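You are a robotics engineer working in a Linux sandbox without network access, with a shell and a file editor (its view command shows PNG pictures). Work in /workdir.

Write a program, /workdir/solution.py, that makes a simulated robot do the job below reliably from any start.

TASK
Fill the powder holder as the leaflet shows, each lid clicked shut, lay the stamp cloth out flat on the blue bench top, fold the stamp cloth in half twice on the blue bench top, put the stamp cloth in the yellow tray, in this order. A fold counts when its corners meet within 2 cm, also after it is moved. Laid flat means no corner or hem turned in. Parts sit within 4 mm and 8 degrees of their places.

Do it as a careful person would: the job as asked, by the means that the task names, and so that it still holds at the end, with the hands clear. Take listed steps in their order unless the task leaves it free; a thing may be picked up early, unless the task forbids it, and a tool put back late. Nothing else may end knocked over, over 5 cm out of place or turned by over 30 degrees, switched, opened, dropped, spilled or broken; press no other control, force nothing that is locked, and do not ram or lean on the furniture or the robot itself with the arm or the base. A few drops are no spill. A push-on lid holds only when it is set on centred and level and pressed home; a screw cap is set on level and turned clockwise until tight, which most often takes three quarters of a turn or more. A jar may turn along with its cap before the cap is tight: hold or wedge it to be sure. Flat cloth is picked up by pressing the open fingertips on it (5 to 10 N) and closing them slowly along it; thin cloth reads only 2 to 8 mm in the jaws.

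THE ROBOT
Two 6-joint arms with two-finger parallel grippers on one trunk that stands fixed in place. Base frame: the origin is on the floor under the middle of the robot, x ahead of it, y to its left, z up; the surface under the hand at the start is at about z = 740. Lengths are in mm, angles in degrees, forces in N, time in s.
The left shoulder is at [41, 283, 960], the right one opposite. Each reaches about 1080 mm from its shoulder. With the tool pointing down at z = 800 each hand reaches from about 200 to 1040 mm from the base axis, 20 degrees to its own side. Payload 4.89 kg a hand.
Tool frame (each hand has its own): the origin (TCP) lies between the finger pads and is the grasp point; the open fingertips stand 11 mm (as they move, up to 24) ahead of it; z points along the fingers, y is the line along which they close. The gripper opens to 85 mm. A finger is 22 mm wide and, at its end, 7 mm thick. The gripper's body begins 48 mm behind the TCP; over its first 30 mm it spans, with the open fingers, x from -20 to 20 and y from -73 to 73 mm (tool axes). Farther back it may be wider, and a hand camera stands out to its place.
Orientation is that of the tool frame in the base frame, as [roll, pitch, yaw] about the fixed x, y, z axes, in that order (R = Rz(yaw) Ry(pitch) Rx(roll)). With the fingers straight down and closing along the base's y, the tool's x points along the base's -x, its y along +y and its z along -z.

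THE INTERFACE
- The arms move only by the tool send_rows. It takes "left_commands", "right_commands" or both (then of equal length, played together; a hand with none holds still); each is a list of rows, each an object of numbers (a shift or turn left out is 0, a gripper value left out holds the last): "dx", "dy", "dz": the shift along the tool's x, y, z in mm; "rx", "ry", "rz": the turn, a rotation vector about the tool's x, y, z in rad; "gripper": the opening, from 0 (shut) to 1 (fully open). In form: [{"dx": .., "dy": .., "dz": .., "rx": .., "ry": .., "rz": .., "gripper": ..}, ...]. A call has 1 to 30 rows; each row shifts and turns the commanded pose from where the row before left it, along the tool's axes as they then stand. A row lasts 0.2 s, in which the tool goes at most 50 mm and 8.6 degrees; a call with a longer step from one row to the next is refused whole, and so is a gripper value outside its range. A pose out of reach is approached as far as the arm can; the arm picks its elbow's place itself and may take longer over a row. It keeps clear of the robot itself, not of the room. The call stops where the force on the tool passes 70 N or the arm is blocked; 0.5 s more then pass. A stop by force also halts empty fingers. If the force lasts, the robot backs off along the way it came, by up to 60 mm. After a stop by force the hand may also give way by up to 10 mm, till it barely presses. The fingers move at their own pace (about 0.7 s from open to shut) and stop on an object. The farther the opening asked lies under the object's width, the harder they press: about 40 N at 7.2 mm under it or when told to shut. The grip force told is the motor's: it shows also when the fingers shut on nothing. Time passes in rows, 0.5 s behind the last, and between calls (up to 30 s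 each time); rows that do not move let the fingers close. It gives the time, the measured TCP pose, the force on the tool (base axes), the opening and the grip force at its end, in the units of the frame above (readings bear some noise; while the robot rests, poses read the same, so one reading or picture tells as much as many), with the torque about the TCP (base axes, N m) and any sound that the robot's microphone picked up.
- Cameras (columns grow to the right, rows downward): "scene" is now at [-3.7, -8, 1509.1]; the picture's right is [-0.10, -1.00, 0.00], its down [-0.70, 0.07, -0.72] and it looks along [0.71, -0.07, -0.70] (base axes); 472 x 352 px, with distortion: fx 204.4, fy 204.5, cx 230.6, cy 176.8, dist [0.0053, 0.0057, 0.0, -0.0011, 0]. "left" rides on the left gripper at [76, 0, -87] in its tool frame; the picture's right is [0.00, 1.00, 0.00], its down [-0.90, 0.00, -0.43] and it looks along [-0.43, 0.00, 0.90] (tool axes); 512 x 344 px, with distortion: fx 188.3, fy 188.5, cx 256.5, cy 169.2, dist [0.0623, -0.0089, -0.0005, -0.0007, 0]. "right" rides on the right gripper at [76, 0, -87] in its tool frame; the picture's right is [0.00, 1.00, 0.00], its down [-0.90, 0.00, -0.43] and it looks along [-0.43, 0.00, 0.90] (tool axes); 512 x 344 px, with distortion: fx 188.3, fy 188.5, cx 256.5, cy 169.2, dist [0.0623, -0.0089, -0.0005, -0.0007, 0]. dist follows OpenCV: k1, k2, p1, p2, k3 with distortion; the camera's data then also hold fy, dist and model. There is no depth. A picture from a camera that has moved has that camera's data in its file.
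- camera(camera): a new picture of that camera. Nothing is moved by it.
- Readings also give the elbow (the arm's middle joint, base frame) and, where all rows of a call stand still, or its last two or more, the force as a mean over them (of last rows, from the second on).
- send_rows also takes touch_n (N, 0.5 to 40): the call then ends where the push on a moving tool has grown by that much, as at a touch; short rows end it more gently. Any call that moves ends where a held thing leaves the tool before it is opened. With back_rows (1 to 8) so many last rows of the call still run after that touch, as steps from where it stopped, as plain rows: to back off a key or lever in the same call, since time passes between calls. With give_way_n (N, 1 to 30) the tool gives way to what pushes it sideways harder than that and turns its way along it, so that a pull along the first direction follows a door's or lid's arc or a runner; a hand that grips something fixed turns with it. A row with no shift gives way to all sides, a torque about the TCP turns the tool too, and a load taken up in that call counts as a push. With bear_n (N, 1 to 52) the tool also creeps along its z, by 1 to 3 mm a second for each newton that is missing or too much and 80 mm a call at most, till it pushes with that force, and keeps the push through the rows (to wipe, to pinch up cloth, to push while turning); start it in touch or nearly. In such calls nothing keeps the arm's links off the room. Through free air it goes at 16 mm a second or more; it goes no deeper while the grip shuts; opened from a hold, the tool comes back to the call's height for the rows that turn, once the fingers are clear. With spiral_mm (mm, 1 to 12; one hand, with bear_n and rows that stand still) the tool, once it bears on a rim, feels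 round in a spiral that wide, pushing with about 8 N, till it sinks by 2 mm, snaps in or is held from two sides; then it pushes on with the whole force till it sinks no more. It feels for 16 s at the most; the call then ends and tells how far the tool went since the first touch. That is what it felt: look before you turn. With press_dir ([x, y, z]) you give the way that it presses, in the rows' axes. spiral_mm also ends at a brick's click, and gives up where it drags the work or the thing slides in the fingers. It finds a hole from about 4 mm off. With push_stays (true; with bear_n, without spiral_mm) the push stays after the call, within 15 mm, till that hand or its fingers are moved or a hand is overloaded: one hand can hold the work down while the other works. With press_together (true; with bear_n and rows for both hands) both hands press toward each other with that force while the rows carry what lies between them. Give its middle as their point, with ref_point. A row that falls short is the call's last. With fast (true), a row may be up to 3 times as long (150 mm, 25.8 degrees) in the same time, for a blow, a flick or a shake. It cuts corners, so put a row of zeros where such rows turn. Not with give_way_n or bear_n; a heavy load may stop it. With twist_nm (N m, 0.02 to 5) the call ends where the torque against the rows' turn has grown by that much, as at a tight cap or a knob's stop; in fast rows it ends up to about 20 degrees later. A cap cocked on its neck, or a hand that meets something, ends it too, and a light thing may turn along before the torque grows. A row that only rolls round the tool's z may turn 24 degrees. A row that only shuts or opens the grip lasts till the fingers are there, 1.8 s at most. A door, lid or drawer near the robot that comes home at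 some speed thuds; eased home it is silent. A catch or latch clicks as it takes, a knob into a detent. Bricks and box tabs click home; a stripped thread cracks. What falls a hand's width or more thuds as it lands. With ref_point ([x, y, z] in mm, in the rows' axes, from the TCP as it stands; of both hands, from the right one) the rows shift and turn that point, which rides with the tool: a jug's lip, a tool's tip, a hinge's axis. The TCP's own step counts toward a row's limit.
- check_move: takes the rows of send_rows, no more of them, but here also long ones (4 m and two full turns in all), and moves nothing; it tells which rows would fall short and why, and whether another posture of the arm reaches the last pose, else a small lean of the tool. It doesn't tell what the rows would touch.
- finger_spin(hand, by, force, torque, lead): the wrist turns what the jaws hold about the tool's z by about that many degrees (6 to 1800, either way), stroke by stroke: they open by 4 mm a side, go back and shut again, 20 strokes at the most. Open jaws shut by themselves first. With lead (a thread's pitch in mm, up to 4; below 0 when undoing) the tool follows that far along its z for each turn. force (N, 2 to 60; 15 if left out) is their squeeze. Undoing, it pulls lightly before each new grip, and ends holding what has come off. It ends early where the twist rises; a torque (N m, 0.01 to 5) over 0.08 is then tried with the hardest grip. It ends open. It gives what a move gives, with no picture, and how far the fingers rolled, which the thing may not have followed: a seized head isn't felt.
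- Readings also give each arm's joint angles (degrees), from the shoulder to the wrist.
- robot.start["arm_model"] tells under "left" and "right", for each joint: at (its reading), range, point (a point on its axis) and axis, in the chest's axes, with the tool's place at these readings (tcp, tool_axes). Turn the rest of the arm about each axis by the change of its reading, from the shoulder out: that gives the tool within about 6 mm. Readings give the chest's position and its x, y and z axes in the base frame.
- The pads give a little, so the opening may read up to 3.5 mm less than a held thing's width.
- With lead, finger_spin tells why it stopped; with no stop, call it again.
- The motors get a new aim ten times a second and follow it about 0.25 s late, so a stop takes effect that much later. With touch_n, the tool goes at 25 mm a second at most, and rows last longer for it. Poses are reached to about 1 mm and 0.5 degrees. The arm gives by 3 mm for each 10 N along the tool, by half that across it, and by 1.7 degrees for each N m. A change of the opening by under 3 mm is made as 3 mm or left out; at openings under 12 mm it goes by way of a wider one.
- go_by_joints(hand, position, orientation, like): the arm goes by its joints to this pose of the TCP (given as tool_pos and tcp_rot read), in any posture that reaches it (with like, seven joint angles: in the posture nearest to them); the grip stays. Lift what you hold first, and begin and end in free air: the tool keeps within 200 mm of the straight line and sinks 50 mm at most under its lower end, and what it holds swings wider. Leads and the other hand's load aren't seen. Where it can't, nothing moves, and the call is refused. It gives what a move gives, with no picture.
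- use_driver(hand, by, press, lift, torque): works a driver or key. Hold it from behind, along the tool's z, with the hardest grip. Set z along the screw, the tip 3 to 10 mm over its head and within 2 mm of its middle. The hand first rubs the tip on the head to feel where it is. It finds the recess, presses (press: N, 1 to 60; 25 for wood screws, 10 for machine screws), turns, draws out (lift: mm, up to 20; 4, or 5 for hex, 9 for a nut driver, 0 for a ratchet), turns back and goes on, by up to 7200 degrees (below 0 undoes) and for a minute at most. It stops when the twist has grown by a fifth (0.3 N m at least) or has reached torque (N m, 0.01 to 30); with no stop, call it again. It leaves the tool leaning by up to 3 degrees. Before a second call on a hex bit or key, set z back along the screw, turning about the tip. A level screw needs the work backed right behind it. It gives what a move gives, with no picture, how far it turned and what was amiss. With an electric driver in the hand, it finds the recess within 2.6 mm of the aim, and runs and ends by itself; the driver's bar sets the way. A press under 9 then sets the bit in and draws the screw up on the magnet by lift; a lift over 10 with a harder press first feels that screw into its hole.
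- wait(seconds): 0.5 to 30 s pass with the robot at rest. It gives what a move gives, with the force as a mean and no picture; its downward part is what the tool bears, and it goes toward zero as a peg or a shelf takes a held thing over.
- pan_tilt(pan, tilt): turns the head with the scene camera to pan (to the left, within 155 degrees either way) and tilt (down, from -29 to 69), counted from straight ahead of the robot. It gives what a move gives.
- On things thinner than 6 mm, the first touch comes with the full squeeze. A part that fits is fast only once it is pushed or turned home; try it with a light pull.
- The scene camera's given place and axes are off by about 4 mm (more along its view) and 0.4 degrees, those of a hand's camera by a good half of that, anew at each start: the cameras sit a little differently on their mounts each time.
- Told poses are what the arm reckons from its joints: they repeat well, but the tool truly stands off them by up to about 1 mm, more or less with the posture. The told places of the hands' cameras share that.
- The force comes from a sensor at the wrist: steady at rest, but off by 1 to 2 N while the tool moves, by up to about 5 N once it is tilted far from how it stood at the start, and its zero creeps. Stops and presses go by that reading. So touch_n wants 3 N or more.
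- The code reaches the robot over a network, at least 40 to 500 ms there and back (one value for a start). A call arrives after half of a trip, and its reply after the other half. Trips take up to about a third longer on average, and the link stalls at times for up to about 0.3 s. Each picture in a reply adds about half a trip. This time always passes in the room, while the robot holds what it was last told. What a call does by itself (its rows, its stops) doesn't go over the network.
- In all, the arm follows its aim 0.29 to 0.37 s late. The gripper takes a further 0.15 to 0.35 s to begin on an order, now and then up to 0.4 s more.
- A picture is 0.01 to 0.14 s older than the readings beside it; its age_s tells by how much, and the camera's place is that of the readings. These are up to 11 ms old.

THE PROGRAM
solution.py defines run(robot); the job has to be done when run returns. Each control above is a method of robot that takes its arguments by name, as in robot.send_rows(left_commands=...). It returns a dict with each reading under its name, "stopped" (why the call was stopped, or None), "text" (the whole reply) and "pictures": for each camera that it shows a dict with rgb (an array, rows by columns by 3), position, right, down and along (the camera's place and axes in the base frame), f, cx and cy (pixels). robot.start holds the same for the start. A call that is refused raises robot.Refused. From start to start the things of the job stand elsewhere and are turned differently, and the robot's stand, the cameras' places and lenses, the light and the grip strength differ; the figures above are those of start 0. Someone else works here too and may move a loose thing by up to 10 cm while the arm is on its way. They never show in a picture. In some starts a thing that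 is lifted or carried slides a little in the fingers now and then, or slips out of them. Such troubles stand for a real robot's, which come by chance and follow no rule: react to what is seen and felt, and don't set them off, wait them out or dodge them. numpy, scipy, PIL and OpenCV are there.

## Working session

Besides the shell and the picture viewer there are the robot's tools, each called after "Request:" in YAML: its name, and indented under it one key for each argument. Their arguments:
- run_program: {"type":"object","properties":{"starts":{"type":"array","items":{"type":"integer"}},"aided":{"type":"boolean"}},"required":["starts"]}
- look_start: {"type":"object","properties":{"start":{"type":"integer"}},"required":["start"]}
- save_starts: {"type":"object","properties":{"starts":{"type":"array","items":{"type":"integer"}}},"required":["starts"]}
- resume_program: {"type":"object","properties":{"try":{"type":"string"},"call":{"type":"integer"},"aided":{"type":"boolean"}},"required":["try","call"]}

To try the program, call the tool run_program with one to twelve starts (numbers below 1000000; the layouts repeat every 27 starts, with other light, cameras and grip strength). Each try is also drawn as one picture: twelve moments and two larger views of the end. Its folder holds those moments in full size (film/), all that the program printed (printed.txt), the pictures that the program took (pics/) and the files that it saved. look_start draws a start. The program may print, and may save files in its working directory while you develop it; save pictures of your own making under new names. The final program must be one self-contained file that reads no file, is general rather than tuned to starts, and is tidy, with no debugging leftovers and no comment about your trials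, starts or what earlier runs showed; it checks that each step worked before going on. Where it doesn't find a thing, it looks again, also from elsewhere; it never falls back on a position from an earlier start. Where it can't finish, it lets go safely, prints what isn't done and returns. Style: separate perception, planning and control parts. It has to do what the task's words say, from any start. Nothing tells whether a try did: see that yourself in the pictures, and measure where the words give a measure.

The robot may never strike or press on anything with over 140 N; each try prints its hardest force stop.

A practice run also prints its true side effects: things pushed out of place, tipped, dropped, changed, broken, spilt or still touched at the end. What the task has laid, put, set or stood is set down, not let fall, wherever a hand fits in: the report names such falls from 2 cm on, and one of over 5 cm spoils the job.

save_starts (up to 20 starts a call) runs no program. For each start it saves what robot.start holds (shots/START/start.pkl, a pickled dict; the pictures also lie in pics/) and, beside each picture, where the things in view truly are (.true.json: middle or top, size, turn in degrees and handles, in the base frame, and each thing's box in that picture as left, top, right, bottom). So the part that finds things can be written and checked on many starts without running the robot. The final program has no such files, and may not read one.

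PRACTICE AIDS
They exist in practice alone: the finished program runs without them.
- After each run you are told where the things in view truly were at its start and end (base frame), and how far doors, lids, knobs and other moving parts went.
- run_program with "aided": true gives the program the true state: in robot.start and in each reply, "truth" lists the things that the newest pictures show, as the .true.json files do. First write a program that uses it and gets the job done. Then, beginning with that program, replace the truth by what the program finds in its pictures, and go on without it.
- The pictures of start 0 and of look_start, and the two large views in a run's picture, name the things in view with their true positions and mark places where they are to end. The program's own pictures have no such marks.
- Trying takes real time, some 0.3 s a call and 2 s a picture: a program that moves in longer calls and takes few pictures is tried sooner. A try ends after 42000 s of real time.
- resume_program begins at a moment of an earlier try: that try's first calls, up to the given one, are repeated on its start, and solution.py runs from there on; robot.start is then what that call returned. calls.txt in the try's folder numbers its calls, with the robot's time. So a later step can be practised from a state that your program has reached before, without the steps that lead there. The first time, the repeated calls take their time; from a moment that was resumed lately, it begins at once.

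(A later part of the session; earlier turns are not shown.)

Request:
run_program:
  starts: [594,595,596,597,598,599,600,601,602,603,604,605]
  aided: true

```text
start 594: the program ran to its end; ended at 794 s after 386 calls; force stops 0; side effects: none; picture: runs/017_start594/film.png
truly, at the start (base frame, mm): powder holder middle [955.0, -74.0, 749.0], turned -79.0 degrees; champagne powder jar middle [674.0, 254.0, 757.0], turned 85.0 degrees; white powder jar middle [888.0, 189.0, 757.0], turned -171.0 degrees; teal powder jar middle [818.0, 186.0, 757.0], turned -174.0 degrees; ruby powder jar middle [852.0, 288.0, 757.0], turned -60.0 degrees; anti static dabber middle [742.0, 183.0, 776.0], turned -162.0 degrees; powder brush middle [639.0, 392.0, 776.0], turned 37.0 degrees; gold jar lid middle [897.0, 397.0, 746.0], turned -177.0 degrees; white jar lid middle [772.0, 82.0, 746.0], turned 94.0 degrees; teal jar lid middle [707.0, 441.0, 746.0], turned -73.0 degrees; red jar lid middle [770.0, 259.0, 746.0], turned 154.0 degrees; stamp cloth middle [747.0, -94.0, 753.0], its own corners [[764.0, -11.0, 741.0], [824.0, -54.0, 741.0], [821.0, -214.0, 741.0], [594.0, -141.0, 741.0]], 45% lying open; blue bench top top [869.0, -75.0, 740.0], turned -90.0 degrees; cloth tray top [895.0, -431.0, 744.0], turned -95.0 degrees; powder leaflet middle [1039.0, 320.0, 873.0], turned -90.0 degrees
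truly, at the end (base frame, mm): powder holder middle [1013.0, -93.0, 749.0], turned -102.0 degrees; champagne powder jar middle [1048.0, 32.0, 762.0], turned 65.0 degrees; white powder jar middle [1036.0, -25.0, 762.0], turned 164.0 degrees; teal powder jar middle [1023.0, -82.0, 762.0], turned 163.0 degrees; ruby powder jar middle [1011.0, -139.0, 762.0], turned -98.0 degrees; anti static dabber middle [1000.0, -187.0, 781.0], turned 160.0 degrees; powder brush middle [990.0, -228.0, 781.0], turned -24.0 degrees; gold jar lid middle [1048.0, 32.0, 778.0], turned -162.0 degrees; white jar lid middle [1036.0, -25.0, 778.0], turned 79.0 degrees; teal jar lid middle [1023.0, -82.0, 778.0], turned -118.0 degrees; red jar lid middle [1011.0, -139.0, 778.0], turned 117.0 degrees; stamp cloth middle [791.0, -53.0, 754.0], its own corners [[719.0, -54.0, 741.0], [696.0, -73.0, 752.0], [812.0, 62.0, 741.0], [735.0, -35.0, 743.0]], 24% lying open; blue bench top top [869.0, -75.0, 740.0], turned -90.0 degrees; cloth tray top [895.0, -431.0, 744.0], turned -95.0 degrees; powder leaflet middle [1039.0, 320.0, 873.0], turned -90.0 degrees; yellow tray middle [895.0, -431.0, 751.0], turned -95.0 degrees

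start 595: the program ran to its end; ended at 860 s after 390 calls; force stops 0; side effects: none; picture: runs/017_start595/film.png
truly, at the start (base frame, mm): powder holder middle [940.0, -97.0, 749.0], turned -86.0 degrees; champagne powder jar middle [805.0, 61.0, 757.0], turned -83.0 degrees; white powder jar middle [741.0, 266.0, 757.0], turned 2.0 degrees; teal powder jar middle [637.0, -1.0, 757.0], turned -8.0 degrees; ruby powder jar middle [654.0, 269.0, 757.0], turned 154.0 degrees; anti static dabber middle [897.0, 417.0, 776.0], turned 131.0 degrees; powder brush middle [730.0, 103.0, 776.0], turned 90.0 degrees; gold jar lid middle [879.0, 214.0, 746.0], turned 72.0 degrees; white jar lid middle [833.0, 303.0, 746.0], turned -144.0 degrees; teal jar lid middle [627.0, 414.0, 746.0], turned -121.0 degrees; red jar lid middle [705.0, 383.0, 746.0], turned 11.0 degrees; stamp cloth middle [742.0, -139.0, 752.0], its own corners [[759.0, -54.0, 741.0], [819.0, -97.0, 741.0], [806.0, -270.0, 741.0], [609.0, -161.0, 741.0]], 46% lying open; blue bench top top [869.0, -75.0, 740.0], turned -90.0 degrees; cloth tray top [787.0, -451.0, 744.0], turned -113.0 degrees
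truly, at the end (base frame, mm): powder holder middle [992.0, -136.0, 749.0], turned -94.0 degrees; champagne powder jar middle [1009.0, -8.0, 762.0], turned -84.0 degrees; white powder jar middle [1004.0, -65.0, 762.0], turned -21.0 degrees; teal powder jar middle [1000.0, -123.0, 762.0], turned -8.0 degrees; ruby powder jar middle [997.0, -181.0, 762.0], turned 124.0 degrees; anti static dabber middle [993.0, -230.0, 781.0], turned 92.0 degrees; powder brush middle [988.0, -273.0, 781.0], turned 60.0 degrees; gold jar lid middle [1009.0, -8.0, 778.0], turned 64.0 degrees; white jar lid middle [1004.0, -65.0, 778.0], turned -173.0 degrees; teal jar lid middle [1000.0, -123.0, 778.0], turned -160.0 degrees; red jar lid middle [997.0, -181.0, 778.0], turned -27.0 degrees; stamp cloth middle [773.0, -34.0, 742.0], its own corners [[639.0, -162.0, 741.0], [629.0, 78.0, 741.0], [860.0, 96.0, 741.0], [845.0, -148.0, 745.0]], 85% lying open; blue bench top top [869.0, -75.0, 740.0], turned -90.0 degrees; cloth tray top [787.0, -451.0, 744.0], turned -113.0 degrees; yellow tray middle [787.0, -451.0, 751.0], turned -113.0 degrees; powder leaflet middle [1036.0, 316.0, 873.0], turned -88.0 degrees
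Looking again, as the fingers missed.
Looking again, as the cloth does not slide to the edge.
Looking again, as the cloth does not slide to the edge.
Looking again, as the cloth does not slide to the edge.

start 596: the program ran to its end; ended at 583 s after 289 calls; force stops 0; side effects: none; picture: runs/017_start596/film.png
truly, at the start (base frame, mm): powder holder middle [931.0, -106.0, 749.0], turned 83.0 degrees; champagne powder jar middle [664.0, 135.0, 757.0], turned 100.0 degrees; white powder jar middle [780.0, 495.0, 757.0], turned 106.0 degrees; teal powder jar middle [720.0, 221.0, 757.0], turned -62.0 degrees; ruby powder jar middle [798.0, 254.0, 757.0], turned 148.0 degrees; anti static dabber middle [849.0, 447.0, 776.0], turned 2.0 degrees; powder brush middle [871.0, 169.0, 776.0], turned -76.0 degrees; gold jar lid middle [710.0, 57.0, 746.0], turned -58.0 degrees; white jar lid middle [863.0, 356.0, 746.0], turned -163.0 degrees; teal jar lid middle [693.0, 317.0, 746.0], turned -139.0 degrees; red jar lid middle [819.0, 51.0, 746.0], turned -60.0 degrees; stamp cloth middle [738.0, -131.0, 758.0], its own corners [[742.0, -59.0, 741.0], [821.0, -75.0, 741.0], [804.0, -245.0, 741.0], [646.0, -168.0, 741.0]], 34% lying open; blue bench top top [869.0, -75.0, 740.0], turned -90.0 degrees; cloth tray top [870.0, -459.0, 744.0], turned -67.0 degrees; powder leaflet middle [1039.0, 320.0, 873.0], turned -90.0 degrees; yellow tray middle [870.0, -459.0, 751.0], turned -67.0 degrees
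truly, at the end (base frame, mm): powder holder middle [889.0, -65.0, 749.0], turned 84.0 degrees; champagne powder jar middle [868.0, -193.0, 762.0], turned 71.0 degrees; white powder jar middle [875.0, -135.0, 762.0], turned 61.0 degrees; teal powder jar middle [880.0, -78.0, 762.0], turned -75.0 degrees; ruby powder jar middle [887.0, -20.0, 762.0], turned 133.0 degrees; anti static dabber middle [891.0, 29.0, 781.0], turned -29.0 degrees; powder brush middle [897.0, 71.0, 781.0], turned -84.0 degrees; gold jar lid middle [868.0, -193.0, 778.0], turned -78.0 degrees; white jar lid middle [875.0, -135.0, 778.0], turned 174.0 degrees; teal jar lid middle [880.0, -78.0, 778.0], turned -169.0 degrees; red jar lid middle [887.0, -20.0, 778.0], turned -67.0 degrees; stamp cloth middle [738.0, -131.0, 757.0], its own corners [[742.0, -59.0, 741.0], [821.0, -75.0, 741.0], [804.0, -245.0, 741.0], [646.0, -169.0, 741.0]], 34% lying open; blue bench top top [869.0, -75.0, 740.0], turned -90.0 degrees; cloth tray top [870.0, -459.0, 744.0], turned -67.0 degrees; powder leaflet middle [1039.0, 320.0, 873.0], turned -90.0 degrees; yellow tray middle [870.0, -459.0, 751.0], turned -67.0 degrees
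Looking again, as the holder is not where it was.
Looking again, as the holder is not where it was.
Looking again, as the holder is not where it was.
Looking again, as the holder is not where it was.
Looking again, as the holder is not where it was.
Looking again, as the holder is not where it was.
Looking again, as the holder is not where it was.
Looking again, as the holder is not where it was.

start 597: the program ran to its end; ended at 795 s after 394 calls; force stops 0; side effects: none; picture: runs/017_start597/film.png
truly, at the start (base frame, mm): powder holder middle [988.0, -119.0, 749.0], turned -109.0 degrees; champagne powder jar middle [879.0, 239.0, 757.0], turned 128.0 degrees; white powder jar middle [758.0, 338.0, 757.0], turned -137.0 degrees; teal powder jar middle [647.0, 134.0, 757.0], turned 59.0 degrees; ruby powder jar middle [745.0, 462.0, 757.0], turned 150.0 degrees; anti static dabber middle [818.0, 246.0, 776.0], turned -10.0 degrees; powder brush middle [890.0, 327.0, 776.0], turned -151.0 degrees; gold jar lid middle [666.0, 384.0, 746.0], turned -114.0 degrees; white jar lid middle [777.0, 105.0, 746.0], turned 163.0 degrees; teal jar lid middle [674.0, 243.0, 746.0], turned 117.0 degrees; red jar lid middle [746.0, 202.0, 746.0], turned -180.0 degrees; stamp cloth middle [724.0, -159.0, 755.0], its own corners [[732.0, -82.0, 742.0], [814.0, -104.0, 741.0], [791.0, -271.0, 746.0], [588.0, -231.0, 756.0]], 38% lying open; blue bench top top [869.0, -75.0, 740.0], turned -90.0 degrees; cloth tray top [786.0, -443.0, 744.0], turned -94.0 degrees; yellow tray middle [786.0, -443.0, 751.0], turned -94.0 degrees
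truly, at the end (base frame, mm): powder holder middle [983.0, -284.0, 749.0], turned -94.0 degrees; champagne powder jar middle [1000.0, -156.0, 762.0], turned 113.0 degrees; white powder jar middle [996.0, -214.0, 762.0], turned -161.0 degrees; ruby powder jar middle [987.0, -330.0, 762.0], turned 104.0 degrees; anti static dabber middle [983.0, -379.0, 781.0], turned -38.0 degrees; powder brush middle [980.0, -421.0, 781.0], turned 170.0 degrees; gold jar lid middle [1000.0, -156.0, 778.0], turned -137.0 degrees; white jar lid middle [996.0, -214.0, 778.0], turned 162.0 degrees; teal jar lid middle [990.0, -272.0, 778.0], turned 101.0 degrees; red jar lid middle [987.0, -330.0, 778.0], turned 157.0 degrees; stamp cloth middle [761.0, 1.0, 741.0], its own corners [[605.0, 114.0, 745.0], [623.0, -131.0, 746.0], [917.0, -110.0, 744.0], [901.0, 134.0, 743.0]], 100% lying open; blue bench top top [869.0, -75.0, 740.0], turned -90.0 degrees; cloth tray top [786.0, -443.0, 744.0], turned -94.0 degrees; powder leaflet middle [1036.0, 312.0, 873.0], turned -89.0 degrees; yellow tray middle [786.0, -443.0, 751.0], turned -94.0 degrees

start 598: the program ran to its end; ended at 903 s after 396 calls; force stops 0; side effects: none; picture: runs/017_start598/film.png
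truly, at the start (base frame, mm): powder holder middle [1027.0, -204.0, 749.0], turned -122.0 degrees; champagne powder jar middle [904.0, 37.0, 757.0], turned -37.0 degrees; white powder jar middle [772.0, 130.0, 757.0], turned 51.0 degrees; teal powder jar middle [870.0, 205.0, 757.0], turned -130.0 degrees; ruby powder jar middle [799.0, 218.0, 757.0], turned 4.0 degrees; anti static dabber middle [714.0, 22.0, 776.0], turned 94.0 degrees; powder brush middle [889.0, 280.0, 776.0], turned -179.0 degrees; gold jar lid middle [790.0, -65.0, 746.0], turned 84.0 degrees; white jar lid middle [801.0, 28.0, 746.0], turned 34.0 degrees; teal jar lid middle [817.0, 363.0, 746.0], turned -122.0 degrees; red jar lid middle [716.0, 229.0, 746.0], turned -52.0 degrees; stamp cloth middle [782.0, -192.0, 755.0], its own corners [[784.0, -119.0, 741.0], [859.0, -151.0, 741.0], [867.0, -294.0, 753.0], [663.0, -228.0, 777.0]], 35% lying open; blue bench top top [919.0, -175.0, 740.0], turned -90.0 degrees; cloth tray top [900.0, -529.0, 744.0], turned -90.0 degrees; yellow tray middle [900.0, -529.0, 751.0], turned -90.0 degrees
truly, at the end (base frame, mm): powder holder middle [1040.0, -392.0, 749.0], turned -53.0 degrees; champagne powder jar middle [968.0, -284.0, 762.0], turned -46.0 degrees; white powder jar middle [1005.0, -330.0, 762.0], turned 29.0 degrees; teal powder jar middle [1038.0, -378.0, 762.0], turned -152.0 degrees; ruby powder jar middle [1073.0, -424.0, 762.0], turned -23.0 degrees; anti static dabber middle [1102.0, -463.0, 781.0], turned 73.0 degrees; powder brush middle [1128.0, -498.0, 781.0], turned 120.0 degrees; gold jar lid middle [968.0, -284.0, 778.0], turned 120.0 degrees; white jar lid middle [1005.0, -330.0, 778.0], turned 26.0 degrees; teal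 jar lid middle [1038.0, -378.0, 778.0], turned -148.0 degrees; red jar lid middle [1073.0, -424.0, 778.0], turned -78.0 degrees; stamp cloth middle [820.0, 5.0, 743.0], its own corners [[662.0, 96.0, 742.0], [716.0, -140.0, 746.0], [882.0, -83.0, 753.0], [885.0, 140.0, 749.0]], 82% lying open; blue bench top top [919.0, -175.0, 740.0], turned -90.0 degrees; cloth tray top [900.0, -529.0, 744.0], turned -90.0 degrees; powder leaflet middle [1094.0, 216.0, 873.0], turned -91.0 degrees; yellow tray middle [900.0, -529.0, 751.0], turned -90.0 degrees
Looking again, as the fingers missed.

start 599: the program ran to its end; ended at 871 s after 438 calls; force stops 0; side effects: none; picture: runs/017_start599/film.png
truly, at the start (base frame, mm): powder holder middle [972.0, -106.0, 749.0], turned 85.0 degrees; champagne powder jar middle [748.0, 27.0, 757.0], turned -71.0 degrees; white powder jar middle [801.0, 133.0, 757.0], turned -67.0 degrees; teal powder jar middle [889.0, 196.0, 757.0], turned -16.0 degrees; ruby powder jar middle [735.0, 321.0, 757.0], turned 67.0 degrees; anti static dabber middle [810.0, 215.0, 776.0], turned 60.0 degrees; powder brush middle [835.0, 313.0, 776.0], turned -100.0 degrees; gold jar lid middle [653.0, 302.0, 746.0], turned 110.0 degrees; white jar lid middle [716.0, 217.0, 746.0], turned 39.0 degrees; teal jar lid middle [666.0, 435.0, 746.0], turned 78.0 degrees; red jar lid middle [876.0, 62.0, 746.0], turned 15.0 degrees; stamp cloth middle [748.0, -110.0, 756.0], its own corners [[760.0, -41.0, 743.0], [822.0, -78.0, 741.0], [801.0, -237.0, 752.0], [634.0, -133.0, 741.0]], 34% lying open; blue bench top top [869.0, -75.0, 740.0], turned -90.0 degrees; cloth tray top [843.0, -450.0, 744.0], turned -79.0 degrees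; yellow tray middle [843.0, -450.0, 751.0], turned -79.0 degrees
truly, at the end (base frame, mm): powder holder middle [1021.0, -155.0, 749.0], turned 70.0 degrees; champagne powder jar middle [971.0, -273.0, 762.0], turned -70.0 degrees; white powder jar middle [991.0, -219.0, 762.0], turned -82.0 degrees; teal powder jar middle [1011.0, -164.0, 762.0], turned -32.0 degrees; ruby powder jar middle [1031.0, -110.0, 762.0], turned 42.0 degrees; anti static dabber middle [1047.0, -64.0, 781.0], turned 37.0 degrees; powder brush middle [1061.0, -24.0, 781.0], turned -104.0 degrees; gold jar lid middle [971.0, -273.0, 778.0], turned 84.0 degrees; white jar lid middle [991.0, -219.0, 778.0], turned 21.0 degrees; teal jar lid middle [1011.0, -164.0, 778.0], turned 42.0 degrees; red jar lid middle [1031.0, -110.0, 778.0], turned 9.0 degrees; stamp cloth middle [726.0, -19.0, 742.0], its own corners [[585.0, 107.0, 741.0], [581.0, -137.0, 742.0], [819.0, -140.0, 741.0], [822.0, 104.0, 741.0]], 90% lying open; blue bench top top [869.0, -75.0, 740.0], turned -90.0 degrees; cloth tray top [843.0, -450.0, 744.0], turned -79.0 degrees; powder leaflet middle [1039.0, 320.0, 873.0], turned -90.0 degrees; yellow tray middle [843.0, -450.0, 751.0], turned -79.0 degrees
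Looking again, as the hand was stopped on its way.
Looking again, as the cloth does not slide to the edge.

start 600: the program ran to its end; ended at 680 s after 325 calls; force stops 0; side effects: none; picture: runs/017_start600/film.png
truly, at the start (base frame, mm): powder holder middle [974.0, -190.0, 749.0], turned -89.0 degrees; champagne powder jar middle [878.0, 164.0, 757.0], turned -16.0 degrees; white powder jar middle [751.0, -45.0, 757.0], turned 5.0 degrees; teal powder jar middle [1055.0, -98.0, 757.0], turned -94.0 degrees; ruby powder jar middle [738.0, 349.0, 757.0], turned -57.0 degrees; anti static dabber middle [706.0, 99.0, 776.0], turned -170.0 degrees; powder brush middle [822.0, 43.0, 776.0], turned 48.0 degrees; gold jar lid middle [851.0, -67.0, 746.0], turned 97.0 degrees; white jar lid middle [848.0, 255.0, 746.0], turned 45.0 degrees; teal jar lid middle [699.0, 161.0, 746.0], turned 180.0 degrees; red jar lid middle [872.0, 341.0, 746.0], turned -154.0 degrees; stamp cloth middle [795.0, -267.0, 755.0], its own corners [[800.0, -186.0, 743.0], [870.0, -228.0, 741.0], [846.0, -378.0, 741.0], [680.0, -355.0, 741.0]], 36% lying open; blue bench top top [919.0, -175.0, 740.0], turned -90.0 degrees; cloth tray top [891.0, -510.0, 744.0], turned -82.0 degrees; powder leaflet middle [1089.0, 220.0, 873.0], turned -90.0 degrees
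truly, at the end (base frame, mm): powder holder middle [1043.0, -396.0, 749.0], turned -58.0 degrees; champagne powder jar middle [982.0, -282.0, 762.0], turned 8.0 degrees; white powder jar middle [1013.0, -331.0, 762.0], turned 36.0 degrees; teal powder jar middle [1043.0, -381.0, 762.0], turned -61.0 degrees; ruby powder jar middle [1073.0, -430.0, 762.0], turned -62.0 degrees; anti static dabber middle [1099.0, -473.0, 781.0], turned -168.0 degrees; powder brush middle [1120.0, -510.0, 781.0], turned 57.0 degrees; gold jar lid middle [982.0, -282.0, 778.0], turned 135.0 degrees; white jar lid middle [1013.0, -331.0, 778.0], turned 55.0 degrees; teal jar lid middle [1043.0, -381.0, 778.0], turned -164.0 degrees; red jar lid middle [1073.0, -430.0, 778.0], turned -153.0 degrees; stamp cloth middle [871.0, -514.0, 748.0], its own corners [[799.0, -460.0, 751.0], [792.0, -471.0, 745.0], [794.0, -469.0, 746.0], [801.0, -456.0, 746.0]], 26% lying open; blue bench top top [919.0, -175.0, 740.0], turned -90.0 degrees; cloth tray top [891.0, -510.0, 744.0], turned -82.0 degrees; yellow tray middle [891.0, -510.0, 751.0], turned -82.0 degrees

start 601: the program ran to its end; ended at 835 s after 387 calls; force stops 1, the hardest at 72 N; side effects: none; picture: runs/017_start601/film.png
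truly, at the start (base frame, mm): powder holder middle [1004.0, -147.0, 749.0], turned 109.0 degrees; champagne powder jar middle [705.0, 266.0, 757.0], turned 57.0 degrees; white powder jar middle [738.0, 495.0, 757.0], turned -27.0 degrees; teal powder jar middle [808.0, 317.0, 757.0], turned -121.0 degrees; ruby powder jar middle [904.0, 140.0, 757.0], turned 94.0 degrees; anti static dabber middle [635.0, 240.0, 776.0], turned -154.0 degrees; powder brush middle [884.0, 56.0, 776.0], turned 131.0 degrees; gold jar lid middle [746.0, 170.0, 746.0], turned 152.0 degrees; white jar lid middle [811.0, 37.0, 746.0], turned 73.0 degrees; teal jar lid middle [715.0, 343.0, 746.0], turned -12.0 degrees; red jar lid middle [737.0, 63.0, 746.0], turned 164.0 degrees; stamp cloth middle [739.0, -85.0, 756.0], its own corners [[748.0, -15.0, 741.0], [808.0, -52.0, 741.0], [799.0, -203.0, 758.0], [632.0, -130.0, 741.0]], 35% lying open; blue bench top top [869.0, -75.0, 740.0], turned -90.0 degrees; cloth tray top [759.0, -415.0, 744.0], turned -82.0 degrees; yellow tray middle [759.0, -415.0, 751.0], turned -82.0 degrees
truly, at the end (base frame, mm): powder holder middle [1027.0, -114.0, 749.0], turned 70.0 degrees; champagne powder jar middle [978.0, -233.0, 762.0], turned 30.0 degrees; white powder jar middle [998.0, -179.0, 762.0], turned -71.0 degrees; teal powder jar middle [1018.0, -124.0, 762.0], turned -142.0 degrees; ruby powder jar middle [1037.0, -70.0, 762.0], turned 66.0 degrees; anti static dabber middle [1053.0, -24.0, 781.0], turned -177.0 degrees; powder brush middle [1068.0, 17.0, 781.0], turned 146.0 degrees; gold jar lid middle [978.0, -233.0, 778.0], turned 130.0 degrees; white jar lid middle [998.0, -179.0, 778.0], turned 58.0 degrees; teal jar lid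 middle [1018.0, -124.0, 778.0], turned -41.0 degrees; red jar lid middle [1037.0, -70.0, 778.0], turned 158.0 degrees; stamp cloth middle [759.0, 12.0, 743.0], its own corners [[626.0, 60.0, 750.0], [614.0, -91.0, 741.0], [833.0, -99.0, 759.0], [815.0, 120.0, 753.0]], 71% lying open; blue bench top top [869.0, -75.0, 740.0], turned -90.0 degrees; cloth tray top [759.0, -415.0, 744.0], turned -82.0 degrees; powder leaflet middle [1039.0, 320.0, 873.0], turned -90.0 degrees; yellow tray middle [759.0, -415.0, 751.0], turned -82.0 degrees
Looking again, as the hands are in each other's way.
Looking again, as the hands are in each other's way.
Looking again, as the hands are in each other's way.

start 602: the program ran to its end; ended at 966 s after 434 calls; force stops 0; side effects: none; picture: runs/017_start602/film.png
truly, at the start (base frame, mm): powder holder middle [970.0, -98.0, 749.0], turned -76.0 degrees; champagne powder jar middle [852.0, 65.0, 757.0], turned -7.0 degrees; white powder jar middle [880.0, 365.0, 757.0], turned -24.0 degrees; teal powder jar middle [807.0, 415.0, 757.0], turned 24.0 degrees; ruby powder jar middle [882.0, 197.0, 757.0], turned 45.0 degrees; anti static dabber middle [815.0, 306.0, 776.0], turned -5.0 degrees; powder brush middle [672.0, 116.0, 776.0], turned 96.0 degrees; gold jar lid middle [758.0, 41.0, 746.0], turned 44.0 degrees; white jar lid middle [643.0, 436.0, 746.0], turned -102.0 degrees; teal jar lid middle [780.0, 244.0, 746.0], turned -105.0 degrees; red jar lid middle [752.0, 155.0, 746.0], turned -26.0 degrees; stamp cloth middle [737.0, -120.0, 758.0], its own corners [[743.0, -47.0, 741.0], [810.0, -88.0, 741.0], [792.0, -234.0, 755.0], [613.0, -163.0, 765.0]], 30% lying open; blue bench top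 top [869.0, -75.0, 740.0], turned -90.0 degrees; cloth tray top [891.0, -410.0, 744.0], turned -101.0 degrees; yellow tray middle [891.0, -410.0, 751.0], turned -101.0 degrees
truly, at the end (base frame, mm): powder holder middle [1005.0, -141.0, 749.0], turned -114.0 degrees; champagne powder jar middle [1063.0, -26.0, 762.0], turned -15.0 degrees; white powder jar middle [1041.0, -78.0, 762.0], turned -43.0 degrees; teal powder jar middle [1017.0, -131.0, 762.0], turned -7.0 degrees; ruby powder jar middle [994.0, -184.0, 762.0], turned 30.0 degrees; anti static dabber middle [974.0, -230.0, 781.0], turned -36.0 degrees; powder brush middle [956.0, -268.0, 781.0], turned 73.0 degrees; gold jar lid middle [1063.0, -26.0, 778.0], turned 53.0 degrees; white jar lid middle [1041.0, -78.0, 778.0], turned -140.0 degrees; teal jar lid middle [1017.0, -131.0, 778.0], turned -119.0 degrees; red jar lid middle [994.0, -184.0, 778.0], turned -41.0 degrees; stamp cloth middle [771.0, 5.0, 746.0], its own corners [[779.0, 140.0, 741.0], [752.0, 146.0, 762.0], [700.0, -121.0, 750.0], [721.0, -132.0, 750.0]], 46% lying open; blue bench top top [869.0, -75.0, 740.0], turned -90.0 degrees; cloth tray top [891.0, -410.0, 744.0], turned -101.0 degrees; powder leaflet middle [1039.0, 320.0, 873.0], turned -90.0 degrees; yellow tray middle [891.0, -410.0, 751.0], turned -101.0 degrees
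Looking again, as the white jar does not go in.
Looking again, as something is in the way of the fingers.
Looking again, as something is in the way of the fingers.

start 603: the program ran to its end; ended at 818 s after 370 calls; force stops 0; side effects: none; picture: runs/017_start603/film.png
truly, at the start (base frame, mm): powder holder middle [964.0, -106.0, 749.0], turned -58.0 degrees; champagne powder jar middle [743.0, 95.0, 757.0], turned -179.0 degrees; white powder jar middle [895.0, 278.0, 757.0], turned 80.0 degrees; teal powder jar middle [821.0, 375.0, 757.0], turned -28.0 degrees; ruby powder jar middle [677.0, 421.0, 757.0], turned -160.0 degrees; anti static dabber middle [867.0, 215.0, 776.0], turned 82.0 degrees; powder brush middle [783.0, 205.0, 776.0], turned 48.0 degrees; gold jar lid middle [720.0, 185.0, 746.0], turned 172.0 degrees; white jar lid middle [716.0, 30.0, 746.0], turned -173.0 degrees; teal jar lid middle [752.0, 278.0, 746.0], turned -34.0 degrees; red jar lid middle [832.0, 121.0, 746.0], turned 157.0 degrees; stamp cloth middle [748.0, -110.0, 756.0], its own corners [[760.0, -41.0, 743.0], [822.0, -78.0, 741.0], [801.0, -237.0, 752.0], [634.0, -133.0, 741.0]], 34% lying open; blue bench top top [869.0, -75.0, 740.0], turned -90.0 degrees; cloth tray top [833.0, -423.0, 744.0], turned -110.0 degrees; yellow tray middle [833.0, -423.0, 751.0], turned -110.0 degrees
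truly, at the end (base frame, mm): powder holder middle [1014.0, -158.0, 749.0], turned -67.0 degrees; champagne powder jar middle [971.0, -37.0, 762.0], turned 157.0 degrees; white powder jar middle [993.0, -90.0, 762.0], turned 116.0 degrees; teal powder jar middle [1015.0, -142.0, 762.0], turned -74.0 degrees; anti static dabber middle [1057.0, -242.0, 781.0], turned 13.0 degrees; powder brush middle [1074.0, -282.0, 781.0], turned 1.0 degrees; gold jar lid middle [971.0, -37.0, 778.0], turned 117.0 degrees; white jar lid middle [993.0, -90.0, 778.0], turned 170.0 degrees; teal jar lid middle [1015.0, -142.0, 778.0], turned -73.0 degrees; red jar lid middle [1039.0, -197.0, 778.0], turned 155.0 degrees; stamp cloth middle [781.0, 10.0, 749.0], its own corners [[689.0, -19.0, 741.0], [834.0, 119.0, 755.0], [811.0, 137.0, 755.0], [674.0, -36.0, 751.0]], 32% lying open; blue bench top top [869.0, -75.0, 740.0], turned -90.0 degrees; cloth tray top [833.0, -423.0, 744.0], turned -110.0 degrees; powder leaflet middle [1040.0, 302.0, 873.0], turned -89.0 degrees; yellow tray middle [833.0, -423.0, 751.0], turned -110.0 degrees

start 604: the program ran to its end; ended at 837 s after 357 calls; force stops 0; side effects: none; picture: runs/017_start604/film.png
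truly, at the start (base frame, mm): powder holder middle [933.0, -129.0, 749.0], turned -89.0 degrees; champagne powder jar middle [871.0, 406.0, 757.0], turned 171.0 degrees; white powder jar middle [838.0, 110.0, 757.0], turned -176.0 degrees; teal powder jar middle [731.0, 43.0, 757.0], turned 88.0 degrees; ruby powder jar middle [766.0, 313.0, 757.0], turned 173.0 degrees; anti static dabber middle [902.0, 151.0, 776.0], turned -118.0 degrees; powder brush middle [696.0, 245.0, 776.0], turned 57.0 degrees; gold jar lid middle [690.0, 184.0, 746.0], turned 7.0 degrees; white jar lid middle [727.0, 110.0, 746.0], turned -23.0 degrees; teal jar lid middle [863.0, 225.0, 746.0], turned 1.0 degrees; red jar lid middle [691.0, 329.0, 746.0], turned -44.0 degrees; stamp cloth middle [780.0, -116.0, 757.0], its own corners [[777.0, -51.0, 749.0], [848.0, -78.0, 741.0], [821.0, -229.0, 741.0], [647.0, -118.0, 741.0]], 35% lying open; blue bench top top [869.0, -75.0, 740.0], turned -90.0 degrees; cloth tray top [786.0, -449.0, 744.0], turned -120.0 degrees; yellow tray middle [786.0, -449.0, 751.0], turned -120.0 degrees; powder leaflet middle [1039.0, 320.0, 873.0], turned -90.0 degrees
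truly, at the end (base frame, mm): powder holder middle [1018.0, -74.0, 749.0], turned -98.0 degrees; champagne powder jar middle [1043.0, 53.0, 762.0], turned 141.0 degrees; white powder jar middle [1035.0, -5.0, 762.0], turned 169.0 degrees; teal powder jar middle [1027.0, -62.0, 762.0], turned 72.0 degrees; ruby powder jar middle [1019.0, -119.0, 762.0], turned 140.0 degrees; anti static dabber middle [1011.0, -167.0, 781.0], turned -103.0 degrees; powder brush middle [1005.0, -212.0, 781.0], turned 20.0 degrees; gold jar lid middle [1043.0, 53.0, 778.0], turned -8.0 degrees; white jar lid middle [1035.0, -5.0, 778.0], turned -40.0 degrees; teal jar lid middle [1027.0, -62.0, 778.0], turned -22.0 degrees; red jar lid middle [1019.0, -119.0, 778.0], turned -84.0 degrees; stamp cloth middle [757.0, -70.0, 747.0], its own corners [[939.0, -62.0, 741.0], [843.0, -51.0, 741.0], [606.0, -27.0, 741.0], [728.0, -8.0, 741.0]], 42% lying open; blue bench top top [869.0, -75.0, 740.0], turned -90.0 degrees; cloth tray top [786.0, -449.0, 744.0], turned -120.0 degrees; yellow tray middle [786.0, -449.0, 751.0], turned -120.0 degrees

start 605: the program ran to its end; ended at 877 s after 439 calls; force stops 0; side effects: none; picture: runs/017_start605/film.png
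truly, at the start (base frame, mm): powder holder middle [1024.0, -37.0, 749.0], turned 179.0 degrees; champagne powder jar middle [795.0, -18.0, 757.0], turned -29.0 degrees; white powder jar middle [927.0, 177.0, 757.0], turned -79.0 degrees; teal powder jar middle [929.0, 303.0, 757.0], turned -49.0 degrees; ruby powder jar middle [692.0, 157.0, 757.0], turned -89.0 degrees; anti static dabber middle [735.0, -17.0, 776.0], turned 45.0 degrees; powder brush middle [893.0, 74.0, 776.0], turned -155.0 degrees; gold jar lid middle [741.0, 394.0, 746.0], turned 107.0 degrees; white jar lid middle [822.0, 121.0, 746.0], turned -25.0 degrees; teal jar lid middle [736.0, 92.0, 746.0], turned 0.0 degrees; red jar lid middle [793.0, 221.0, 746.0], turned 140.0 degrees; stamp cloth middle [796.0, -160.0, 756.0], its own corners [[808.0, -85.0, 751.0], [873.0, -129.0, 741.0], [845.0, -279.0, 741.0], [665.0, -187.0, 741.0]], 34% lying open; blue bench top top [919.0, -125.0, 740.0], turned -90.0 degrees; cloth tray top [811.0, -435.0, 744.0], turned -113.0 degrees; yellow tray middle [811.0, -435.0, 751.0], turned -113.0 degrees
truly, at the end (base frame, mm): powder holder middle [1035.0, -161.0, 749.0], turned 116.0 degrees; white powder jar middle [1061.0, -228.0, 762.0], turned -79.0 degrees; teal powder jar middle [1035.0, -175.0, 762.0], turned -88.0 degrees; ruby powder jar middle [1010.0, -124.0, 762.0], turned -113.0 degrees; anti static dabber middle [989.0, -80.0, 781.0], turned 36.0 degrees; powder brush middle [969.0, -41.0, 781.0], turned 167.0 degrees; gold jar lid middle [1086.0, -280.0, 778.0], turned 47.0 degrees; white jar lid middle [1061.0, -228.0, 778.0], turned -25.0 degrees; teal jar lid middle [1035.0, -175.0, 778.0], turned -31.0 degrees; red jar lid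 middle [1010.0, -124.0, 778.0], turned 109.0 degrees; stamp cloth middle [773.0, 18.0, 741.0], its own corners [[896.0, 169.0, 741.0], [649.0, 164.0, 746.0], [652.0, -132.0, 741.0], [900.0, -126.0, 742.0]], 100% lying open; blue bench top top [919.0, -125.0, 740.0], turned -90.0 degrees; cloth tray top [811.0, -435.0, 744.0], turned -113.0 degrees; powder leaflet middle [1089.0, 270.0, 873.0], turned -90.0 degrees; yellow tray middle [811.0, -435.0, 751.0], turned -113.0 degrees
```

```bash
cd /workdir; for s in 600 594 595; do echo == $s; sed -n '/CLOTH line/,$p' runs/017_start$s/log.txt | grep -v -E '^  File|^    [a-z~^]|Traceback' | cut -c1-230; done
```

```text
== 600
CLOTH line 10.0 mounts ['right', 'left']
L00 p51 t448 0.353 [189,68,242,198] g43 | [[150,-186,3],[220,-228,1],[196,-378,1],[30,-355,1]] open 0.36 top 49 d [81,151,167,207,197,228] e -1.5
  pinch ('heap', [[699.0, -337.0], [824.0, -355.0]], [[-30.0, 30.0], [132.0, 0.0]])
  trail 150 -> 178 220 [2.4, 2.7] [2.4, 2.7]
L01 p52 t492 0.839 [243,246,254,241] g8 | [[37,171,3],[0,-67,1],[218,-95,29],[248,121,3]] open 0.85 top 29 d [240,221,219,216,322,311] e -3.0
LAY_BY_HEM
  tow [-40.0, 0.0] 9
L02 p53 t507 0.834 [242,244,250,242] g7 | [[-19,172,-2],[-21,-68,-2],[195,-67,26],[196,153,3]] open 0.84 top 29 d [240,217,221,215,322,309] e -2.5
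  take 65 [1.6, 1.9] [-2, 5]
  trail 201 -> 206 277 [1.6, 1.6] [1.6, 1.6]
L03 p54 t539 1.005 [295,245,294,244] g4 | [[298,130,1],[300,-114,2],[6,-123,11],[2,120,1]] open 1.0 top 11 d [244,294,243,296,386,378] e -2.5
FOLD
  tow [-21.0, 0.0] -1
L04 p55 t556 1.000 [294,245,292,244] g4 | [[280,125,1],[278,-120,2],[-17,-125,9],[-17,119,-3]] open 1.0 top 9 d [245,295,244,297,388,379] e -2.5
  take 65 [1.6, 1.6] [-1, 5]
L05 p56 t578 0.507 [245,149,246,148] g6 | [[280,125,1],[275,-121,1],[277,-119,2],[270,124,14]] open 0.52 top 14 d [246,3,243,16,244,245] e -2.5
FOLD
  shove [-230.0, -118.0] 90
L06 p57 t592 0.499 [242,146,246,148] g6 | [[-20,92,-7],[222,81,1],[220,84,2],[-22,82,12]] open 0.51 top 12 d [242,3,242,21,240,244] e -2.5
  shove [-3.0, 0.0] 2
L07 p58 t604 0.499 [244,148,242,147] g5 | [[-25,92,-7],[217,89,1],[215,91,2],[-27,81,12]] open 0.51 top 12 d [242,3,242,22,240,244] e -3.0
  take 65 [2.7, 2.7] [3, 9]
L08 p59 t629 0.257 [150,123,151,122] g3 | [[220,94,5],[215,90,1],[214,92,2],[224,88,3]] open 0.26 top 20 d [7,2,10,7,7,9] e -3.0
STOW
  shove [-188.0, -85.0] 88
L09 p61 t647 0.262 [150,127,148,125] g6 | [[-23,71,2],[-18,66,-5],[-20,65,-5],[-17,76,1]] open 0.26 top 19 d [9,2,12,7,9,11] e -2.5
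  take 65 [4.3] [10]
L10 p62 t679 0.260 [147,120,156,127] g11 | [[149,-460,11],[142,-471,5],[144,-469,6],[151,-456,6]] open 0.26 top 22 d [14,3,14,6,11,17] e -2.5
DONE
END real 3060.4
== 594
CLOTH line 10.0 mounts ['right', 'left']
L00 p50 t413 0.443 [232,78,230,245] g31 | [[164,-11,1],[224,-54,1],[221,-214,1],[-6,-141,1]] open 0.45 top 45 d [73,160,238,214,210,245] e -1.5
  pinch ('heap', [[823.0, -41.0], [798.0, -196.0]], [[-15.0, 0.0], [-38.0, 0.0]])
  trail 150 -> 184 220 [5.7, 2.3] [5.7, 2.3]
L01 p51 t450 0.574 [290,159,157,253] g26 | [[155,131,33],[219,116,1],[247,-122,2],[11,-58,1]] open 0.59 top 44 d [73,239,244,239,270,271] e 0.5
  pinch ('hem', [[835.0, -84.0], [634.0, -28.0]], [[-5.0, 10.0], [-13.0, 20.0]])
  trail 199 -> 221 246 [2.3, 1.9] [1.9, 1.9]
L02 p53 t494 0.898 [275,244,251,243] g26 | [[26,-147,1],[22,93,1],[231,98,1],[318,-115,5]] open 0.88 top 15 d [240,209,230,293,319,361] e 1.0
LAY_BY_HEM
  tow [-45.0, 0.0] -1
L03 p54 t509 0.905 [277,242,256,242] g23 | [[-17,-146,-8],[-16,92,-8],[212,99,1],[274,-122,6]] open 0.89 top 18 d [238,228,229,292,335,360] e 0.5
  tow [-5.0, 0.0] 0
L04 p55 t525 0.892 [273,241,248,246] g22 | [[-20,-147,-11],[-17,92,-15],[206,100,1],[269,-121,5]] open 0.88 top 18 d [239,223,229,290,335,357] e 0.5
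  take 65 [2.3, 1.5] [1, 3]
  trail 204 -> 208 277 [2.3, 1.5] [2.3, 1.5]
L05 p56 t556 1.013 [297,247,295,244] g8 | [[297,-116,1],[297,127,17],[21,151,1],[0,-93,1]] open 1.0 top 17 d [243,277,244,297,384,369] e 1.0
FOLD
  tow [-29.0, 0.0] 4
L06 p57 t572 1.006 [294,245,296,245] g8 | [[279,-95,1],[260,148,17],[-17,150,1],[-18,-93,-5]] open 0.98 top 17 d [244,277,243,297,384,368] e 0.5
  take 65 [1.5, 1.5] [1, 1]
L07 p58 t595 0.510 [248,148,249,146] g6 | [[279,-94,1],[274,151,7],[279,153,11],[285,-91,1]] open 0.51 top 15 d [245,6,244,6,247,242] e 0.5
FOLD
  shove [-235.0, -145.0] 89
L08 p59 t609 0.516 [245,150,249,149] g5 | [[225,76,1],[-19,78,-1],[-22,83,2],[221,82,1]] open 0.51 top 15 d [244,6,243,7,247,240] e 0.0
  shove [-4.0, 0.0] 1
L09 p60 t620 0.516 [249,150,244,151] g6 | [[222,80,1],[-22,78,-3],[-25,83,-1],[218,85,1]] open 0.52 top 15 d [244,6,243,6,247,240] e 0.0
  take 65 [2.3, 2.3] [6, 3]
L10 p61 t642 0.269 [147,131,152,127] g5 | [[207,82,1],[223,77,6],[229,84,3],[207,87,3]] open 0.27 top 16 d [17,9,22,5,22,19] e 1.0
  pinch ('heap', [[720.0, 67.0], [725.0, -46.0]], [[-65.0, 0.0], [53.0, 10.0]])
   ! 664.1 stopped in row 5 (right hand): the held thing left the tool; the commanded pose is now the measured one []
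  trail 150 -> 150 220 [3.4, 2.3] [3.4, 0.0]
L11 p62 t682 0.260 [148,128,123,150] g11 | [[139,133,1],[192,97,1],[160,134,3],[165,117,8]] open 0.26 top 40 d [64,48,18,31,21,34] e 0.0
  pinch ('heap', [[757.0, 109.0], [815.0, 2.0]], [[-49.0, 10.0], [121.0, 0.0]])
  trail 150 -> 134 220 [4.6, 4.2] [4.6, 4.2]
L12 p63 t719 0.233 [208,68,180,158] g36 | [[250,98,18],[149,-11,11],[250,92,4],[259,74,15]] open 0.22 top 30 d [148,144,22,25,15,139] e 1.0
  pinch ('heap', [[852.0, 75.0], [852.0, -69.0]], [[-103.0, 0.0], [122.0, 0.0]])
  trail 150 -> 163 220 [4.2, 7.2] [4.2, 7.2]
L13 p64 t757 0.260 [193,77,210,185] g53 | [[240,101,27],[109,-67,13],[234,99,10],[244,84,15]] open 0.26 top 33 d [213,207,18,21,18,202] e 0.5
  pinch ('heap', [[841.0, 79.0], [845.0, -65.0]], [[-110.0, 0.0], [144.0, 0.0]])
  trail 150 -> 176 220 [3.0, 3.4] [1.5, 3.4]
         ~~~~^^^^^^^
       ~~~~^^
                                                     ^^^^^^^^^^^^^^^^^^^^^^^^^^^^^^^^
RuntimeError: time limit

END real 4465.4
== 595
CLOTH line 10.0 mounts ['right', 'left']
L00 p56 t467 0.453 [232,104,189,240] g53 | [[159,-54,1],[219,-97,1],[206,-270,1],[9,-161,1]] open 0.46 top 42 d [73,173,225,184,221,219] e -0.5
  pinch ('heap', [[819.0, -82.0], [784.0, -250.0]], [[-13.0, 10.0], [138.0, 0.0]])
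  trail 162 -> 186 220 [3.2, 3.2] [3.2, 2.4]
L01 p57 t514 0.617 [274,79,275,276] g34 | [[146,142,36],[218,121,1],[250,-110,5],[10,-69,1]] open 0.62 top 43 d [82,233,243,253,274,281] e 1.5
  pinch ('hem', [[842.0, -75.0], [630.0, -36.0]], [[-10.0, 10.0], [-8.0, 20.0]])
  trail 205 -> 235 246 [1.6, 2.4] [1.6, 2.4]
L02 p58 t555 0.881 [253,247,261,243] g6 | [[48,-165,1],[3,74,1],[258,120,1],[268,-116,1]] open 0.87 top 26 d [243,259,236,225,354,326] e 2.0
LAY_BY_HEM
  tow [-47.0, 3.0] -11
L03 p59 t573 0.896 [255,245,271,243] g13 | [[-19,-164,-8],[-14,76,-12],[235,85,1],[219,-158,1]] open 0.9 top 17 d [240,249,243,238,355,330] e 1.0
  tow [-7.0, 0.0] 2
L04 p60 t589 0.885 [255,246,266,241] g11 | [[-20,-163,-11],[-13,75,-20],[228,89,1],[216,-155,1]] open 0.88 top 17 d [238,242,244,236,353,325] e 1.0
  tow [-5.0, 0.0] 1
L05 p61 t607 0.860 [253,246,252,242] g8 | [[-18,-165,-14],[-8,76,-25],[223,92,1],[213,-152,1]] open 0.87 top 17 d [241,233,244,231,352,318] e 1.5
   TROUBLE ('the cloth does not slide to the edge',)  pic 61
survey [] pic 67 front 601.5 worst 0
L06 p68 t631 0.858 [253,246,251,242] g8 | [[-18,-165,-14],[-8,76,-25],[223,92,1],[213,-152,1]] open 0.87 top 17 d [241,233,244,231,352,318] e 1.5
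  shove [35.0, 0.0] 0
L07 p69 t650 0.866 [249,248,258,241] g7 | [[7,-164,1],[-3,77,1],[236,96,1],[215,-149,3]] open 0.85 top 20 d [241,239,245,208,346,314] e 1.5
LAY_BY_HEM
  tow [-23.0, 2.0] -2
L08 p70 t667 0.897 [253,247,274,243] g13 | [[-18,-163,-7],[-13,76,-12],[236,87,1],[209,-156,1]] open 0.9 top 15 d [239,249,244,227,356,321] e 1.5
  tow [-7.0, 0.0] 2
L09 p71 t683 0.879 [254,247,264,242] g10 | [[-19,-164,-10],[-11,75,-23],[226,93,1],[209,-152,1]] open 0.88 top 16 d [239,238,245,228,355,317] e 1.5
  tow [-6.0, 0.0] 1
L10 p72 t700 0.852 [250,247,251,242] g7 | [[-18,-164,-15],[-10,76,-27],[217,97,1],[207,-148,1]] open 0.86 top 16 d [240,229,245,226,351,313] e 1.0
   TROUBLE ('the cloth does not slide to the edge',)  pic 72
survey [] pic 78 front 601.0 worst 0
L11 p79 t723 0.851 [249,247,251,242] g7 | [[-18,-164,-15],[-10,76,-27],[217,97,1],[207,-148,1]] open 0.86 top 16 d [240,229,245,226,351,313] e 1.5
  shove [35.0, 0.0] 0
L12 p80 t740 0.865 [249,248,258,241] g8 | [[6,-163,1],[-8,77,0],[230,100,1],[213,-145,4]] open 0.85 top 19 d [240,239,245,207,345,313] e 1.5
  shove [35.0, 0.0] 0
L13 p81 t756 0.858 [247,250,256,241] g9 | [[39,-162,1],[27,78,1],[258,100,1],[245,-145,6]] open 0.85 top 19 d [240,232,245,206,341,311] e 2.0
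LAY_BY_HEM
  tow [-53.0, 1.0] -3
L14 p82 t773 0.920 [274,241,268,247] g13 | [[-18,-161,-7],[-13,76,-12],[242,86,1],[227,-158,1]] open 0.9 top 15 d [237,255,244,245,358,335] e 1.0
  tow [-8.0, 0.0] 2
L15 p83 t789 0.904 [267,247,265,242] g11 | [[-19,-163,-10],[-12,75,-22],[230,91,1],[225,-154,1]] open 0.9 top 16 d [238,243,245,244,355,330] e 1.5
  tow [-6.0, 0.0] 1
L16 p84 t805 0.874 [261,247,252,243] g7 | [[-18,-164,-15],[-9,77,-26],[223,95,1],[223,-150,1]] open 0.87 top 16 d [241,234,245,241,354,325] e 1.5
   TROUBLE ('the cloth does not slide to the edge',)  pic 84
survey [] pic 90 front 601.5 worst 0
L17 p91 t828 0.875 [261,247,252,243] g7 | [[-18,-164,-15],[-9,77,-26],[223,95,1],[223,-150,1]] open 0.87 top 16 d [241,234,245,241,354,325] e 1.0
  shove [35.0, 0.0] 0
L18 p92 t846 0.879 [252,249,260,240] g3 | [[5,-162,1],[-6,78,1],[235,98,1],[223,-148,1]] open 0.87 top 21 d [240,241,246,218,347,321] e 1.5
  shove [35.0, 0.0] 0
         ~~~~^^^^^^^
       ~~~~^^
                                                     ^^^^^^^^^^^^^^^^^^^^^^^^^^^^^^^^
RuntimeError: time limit

END real 3453.3
```

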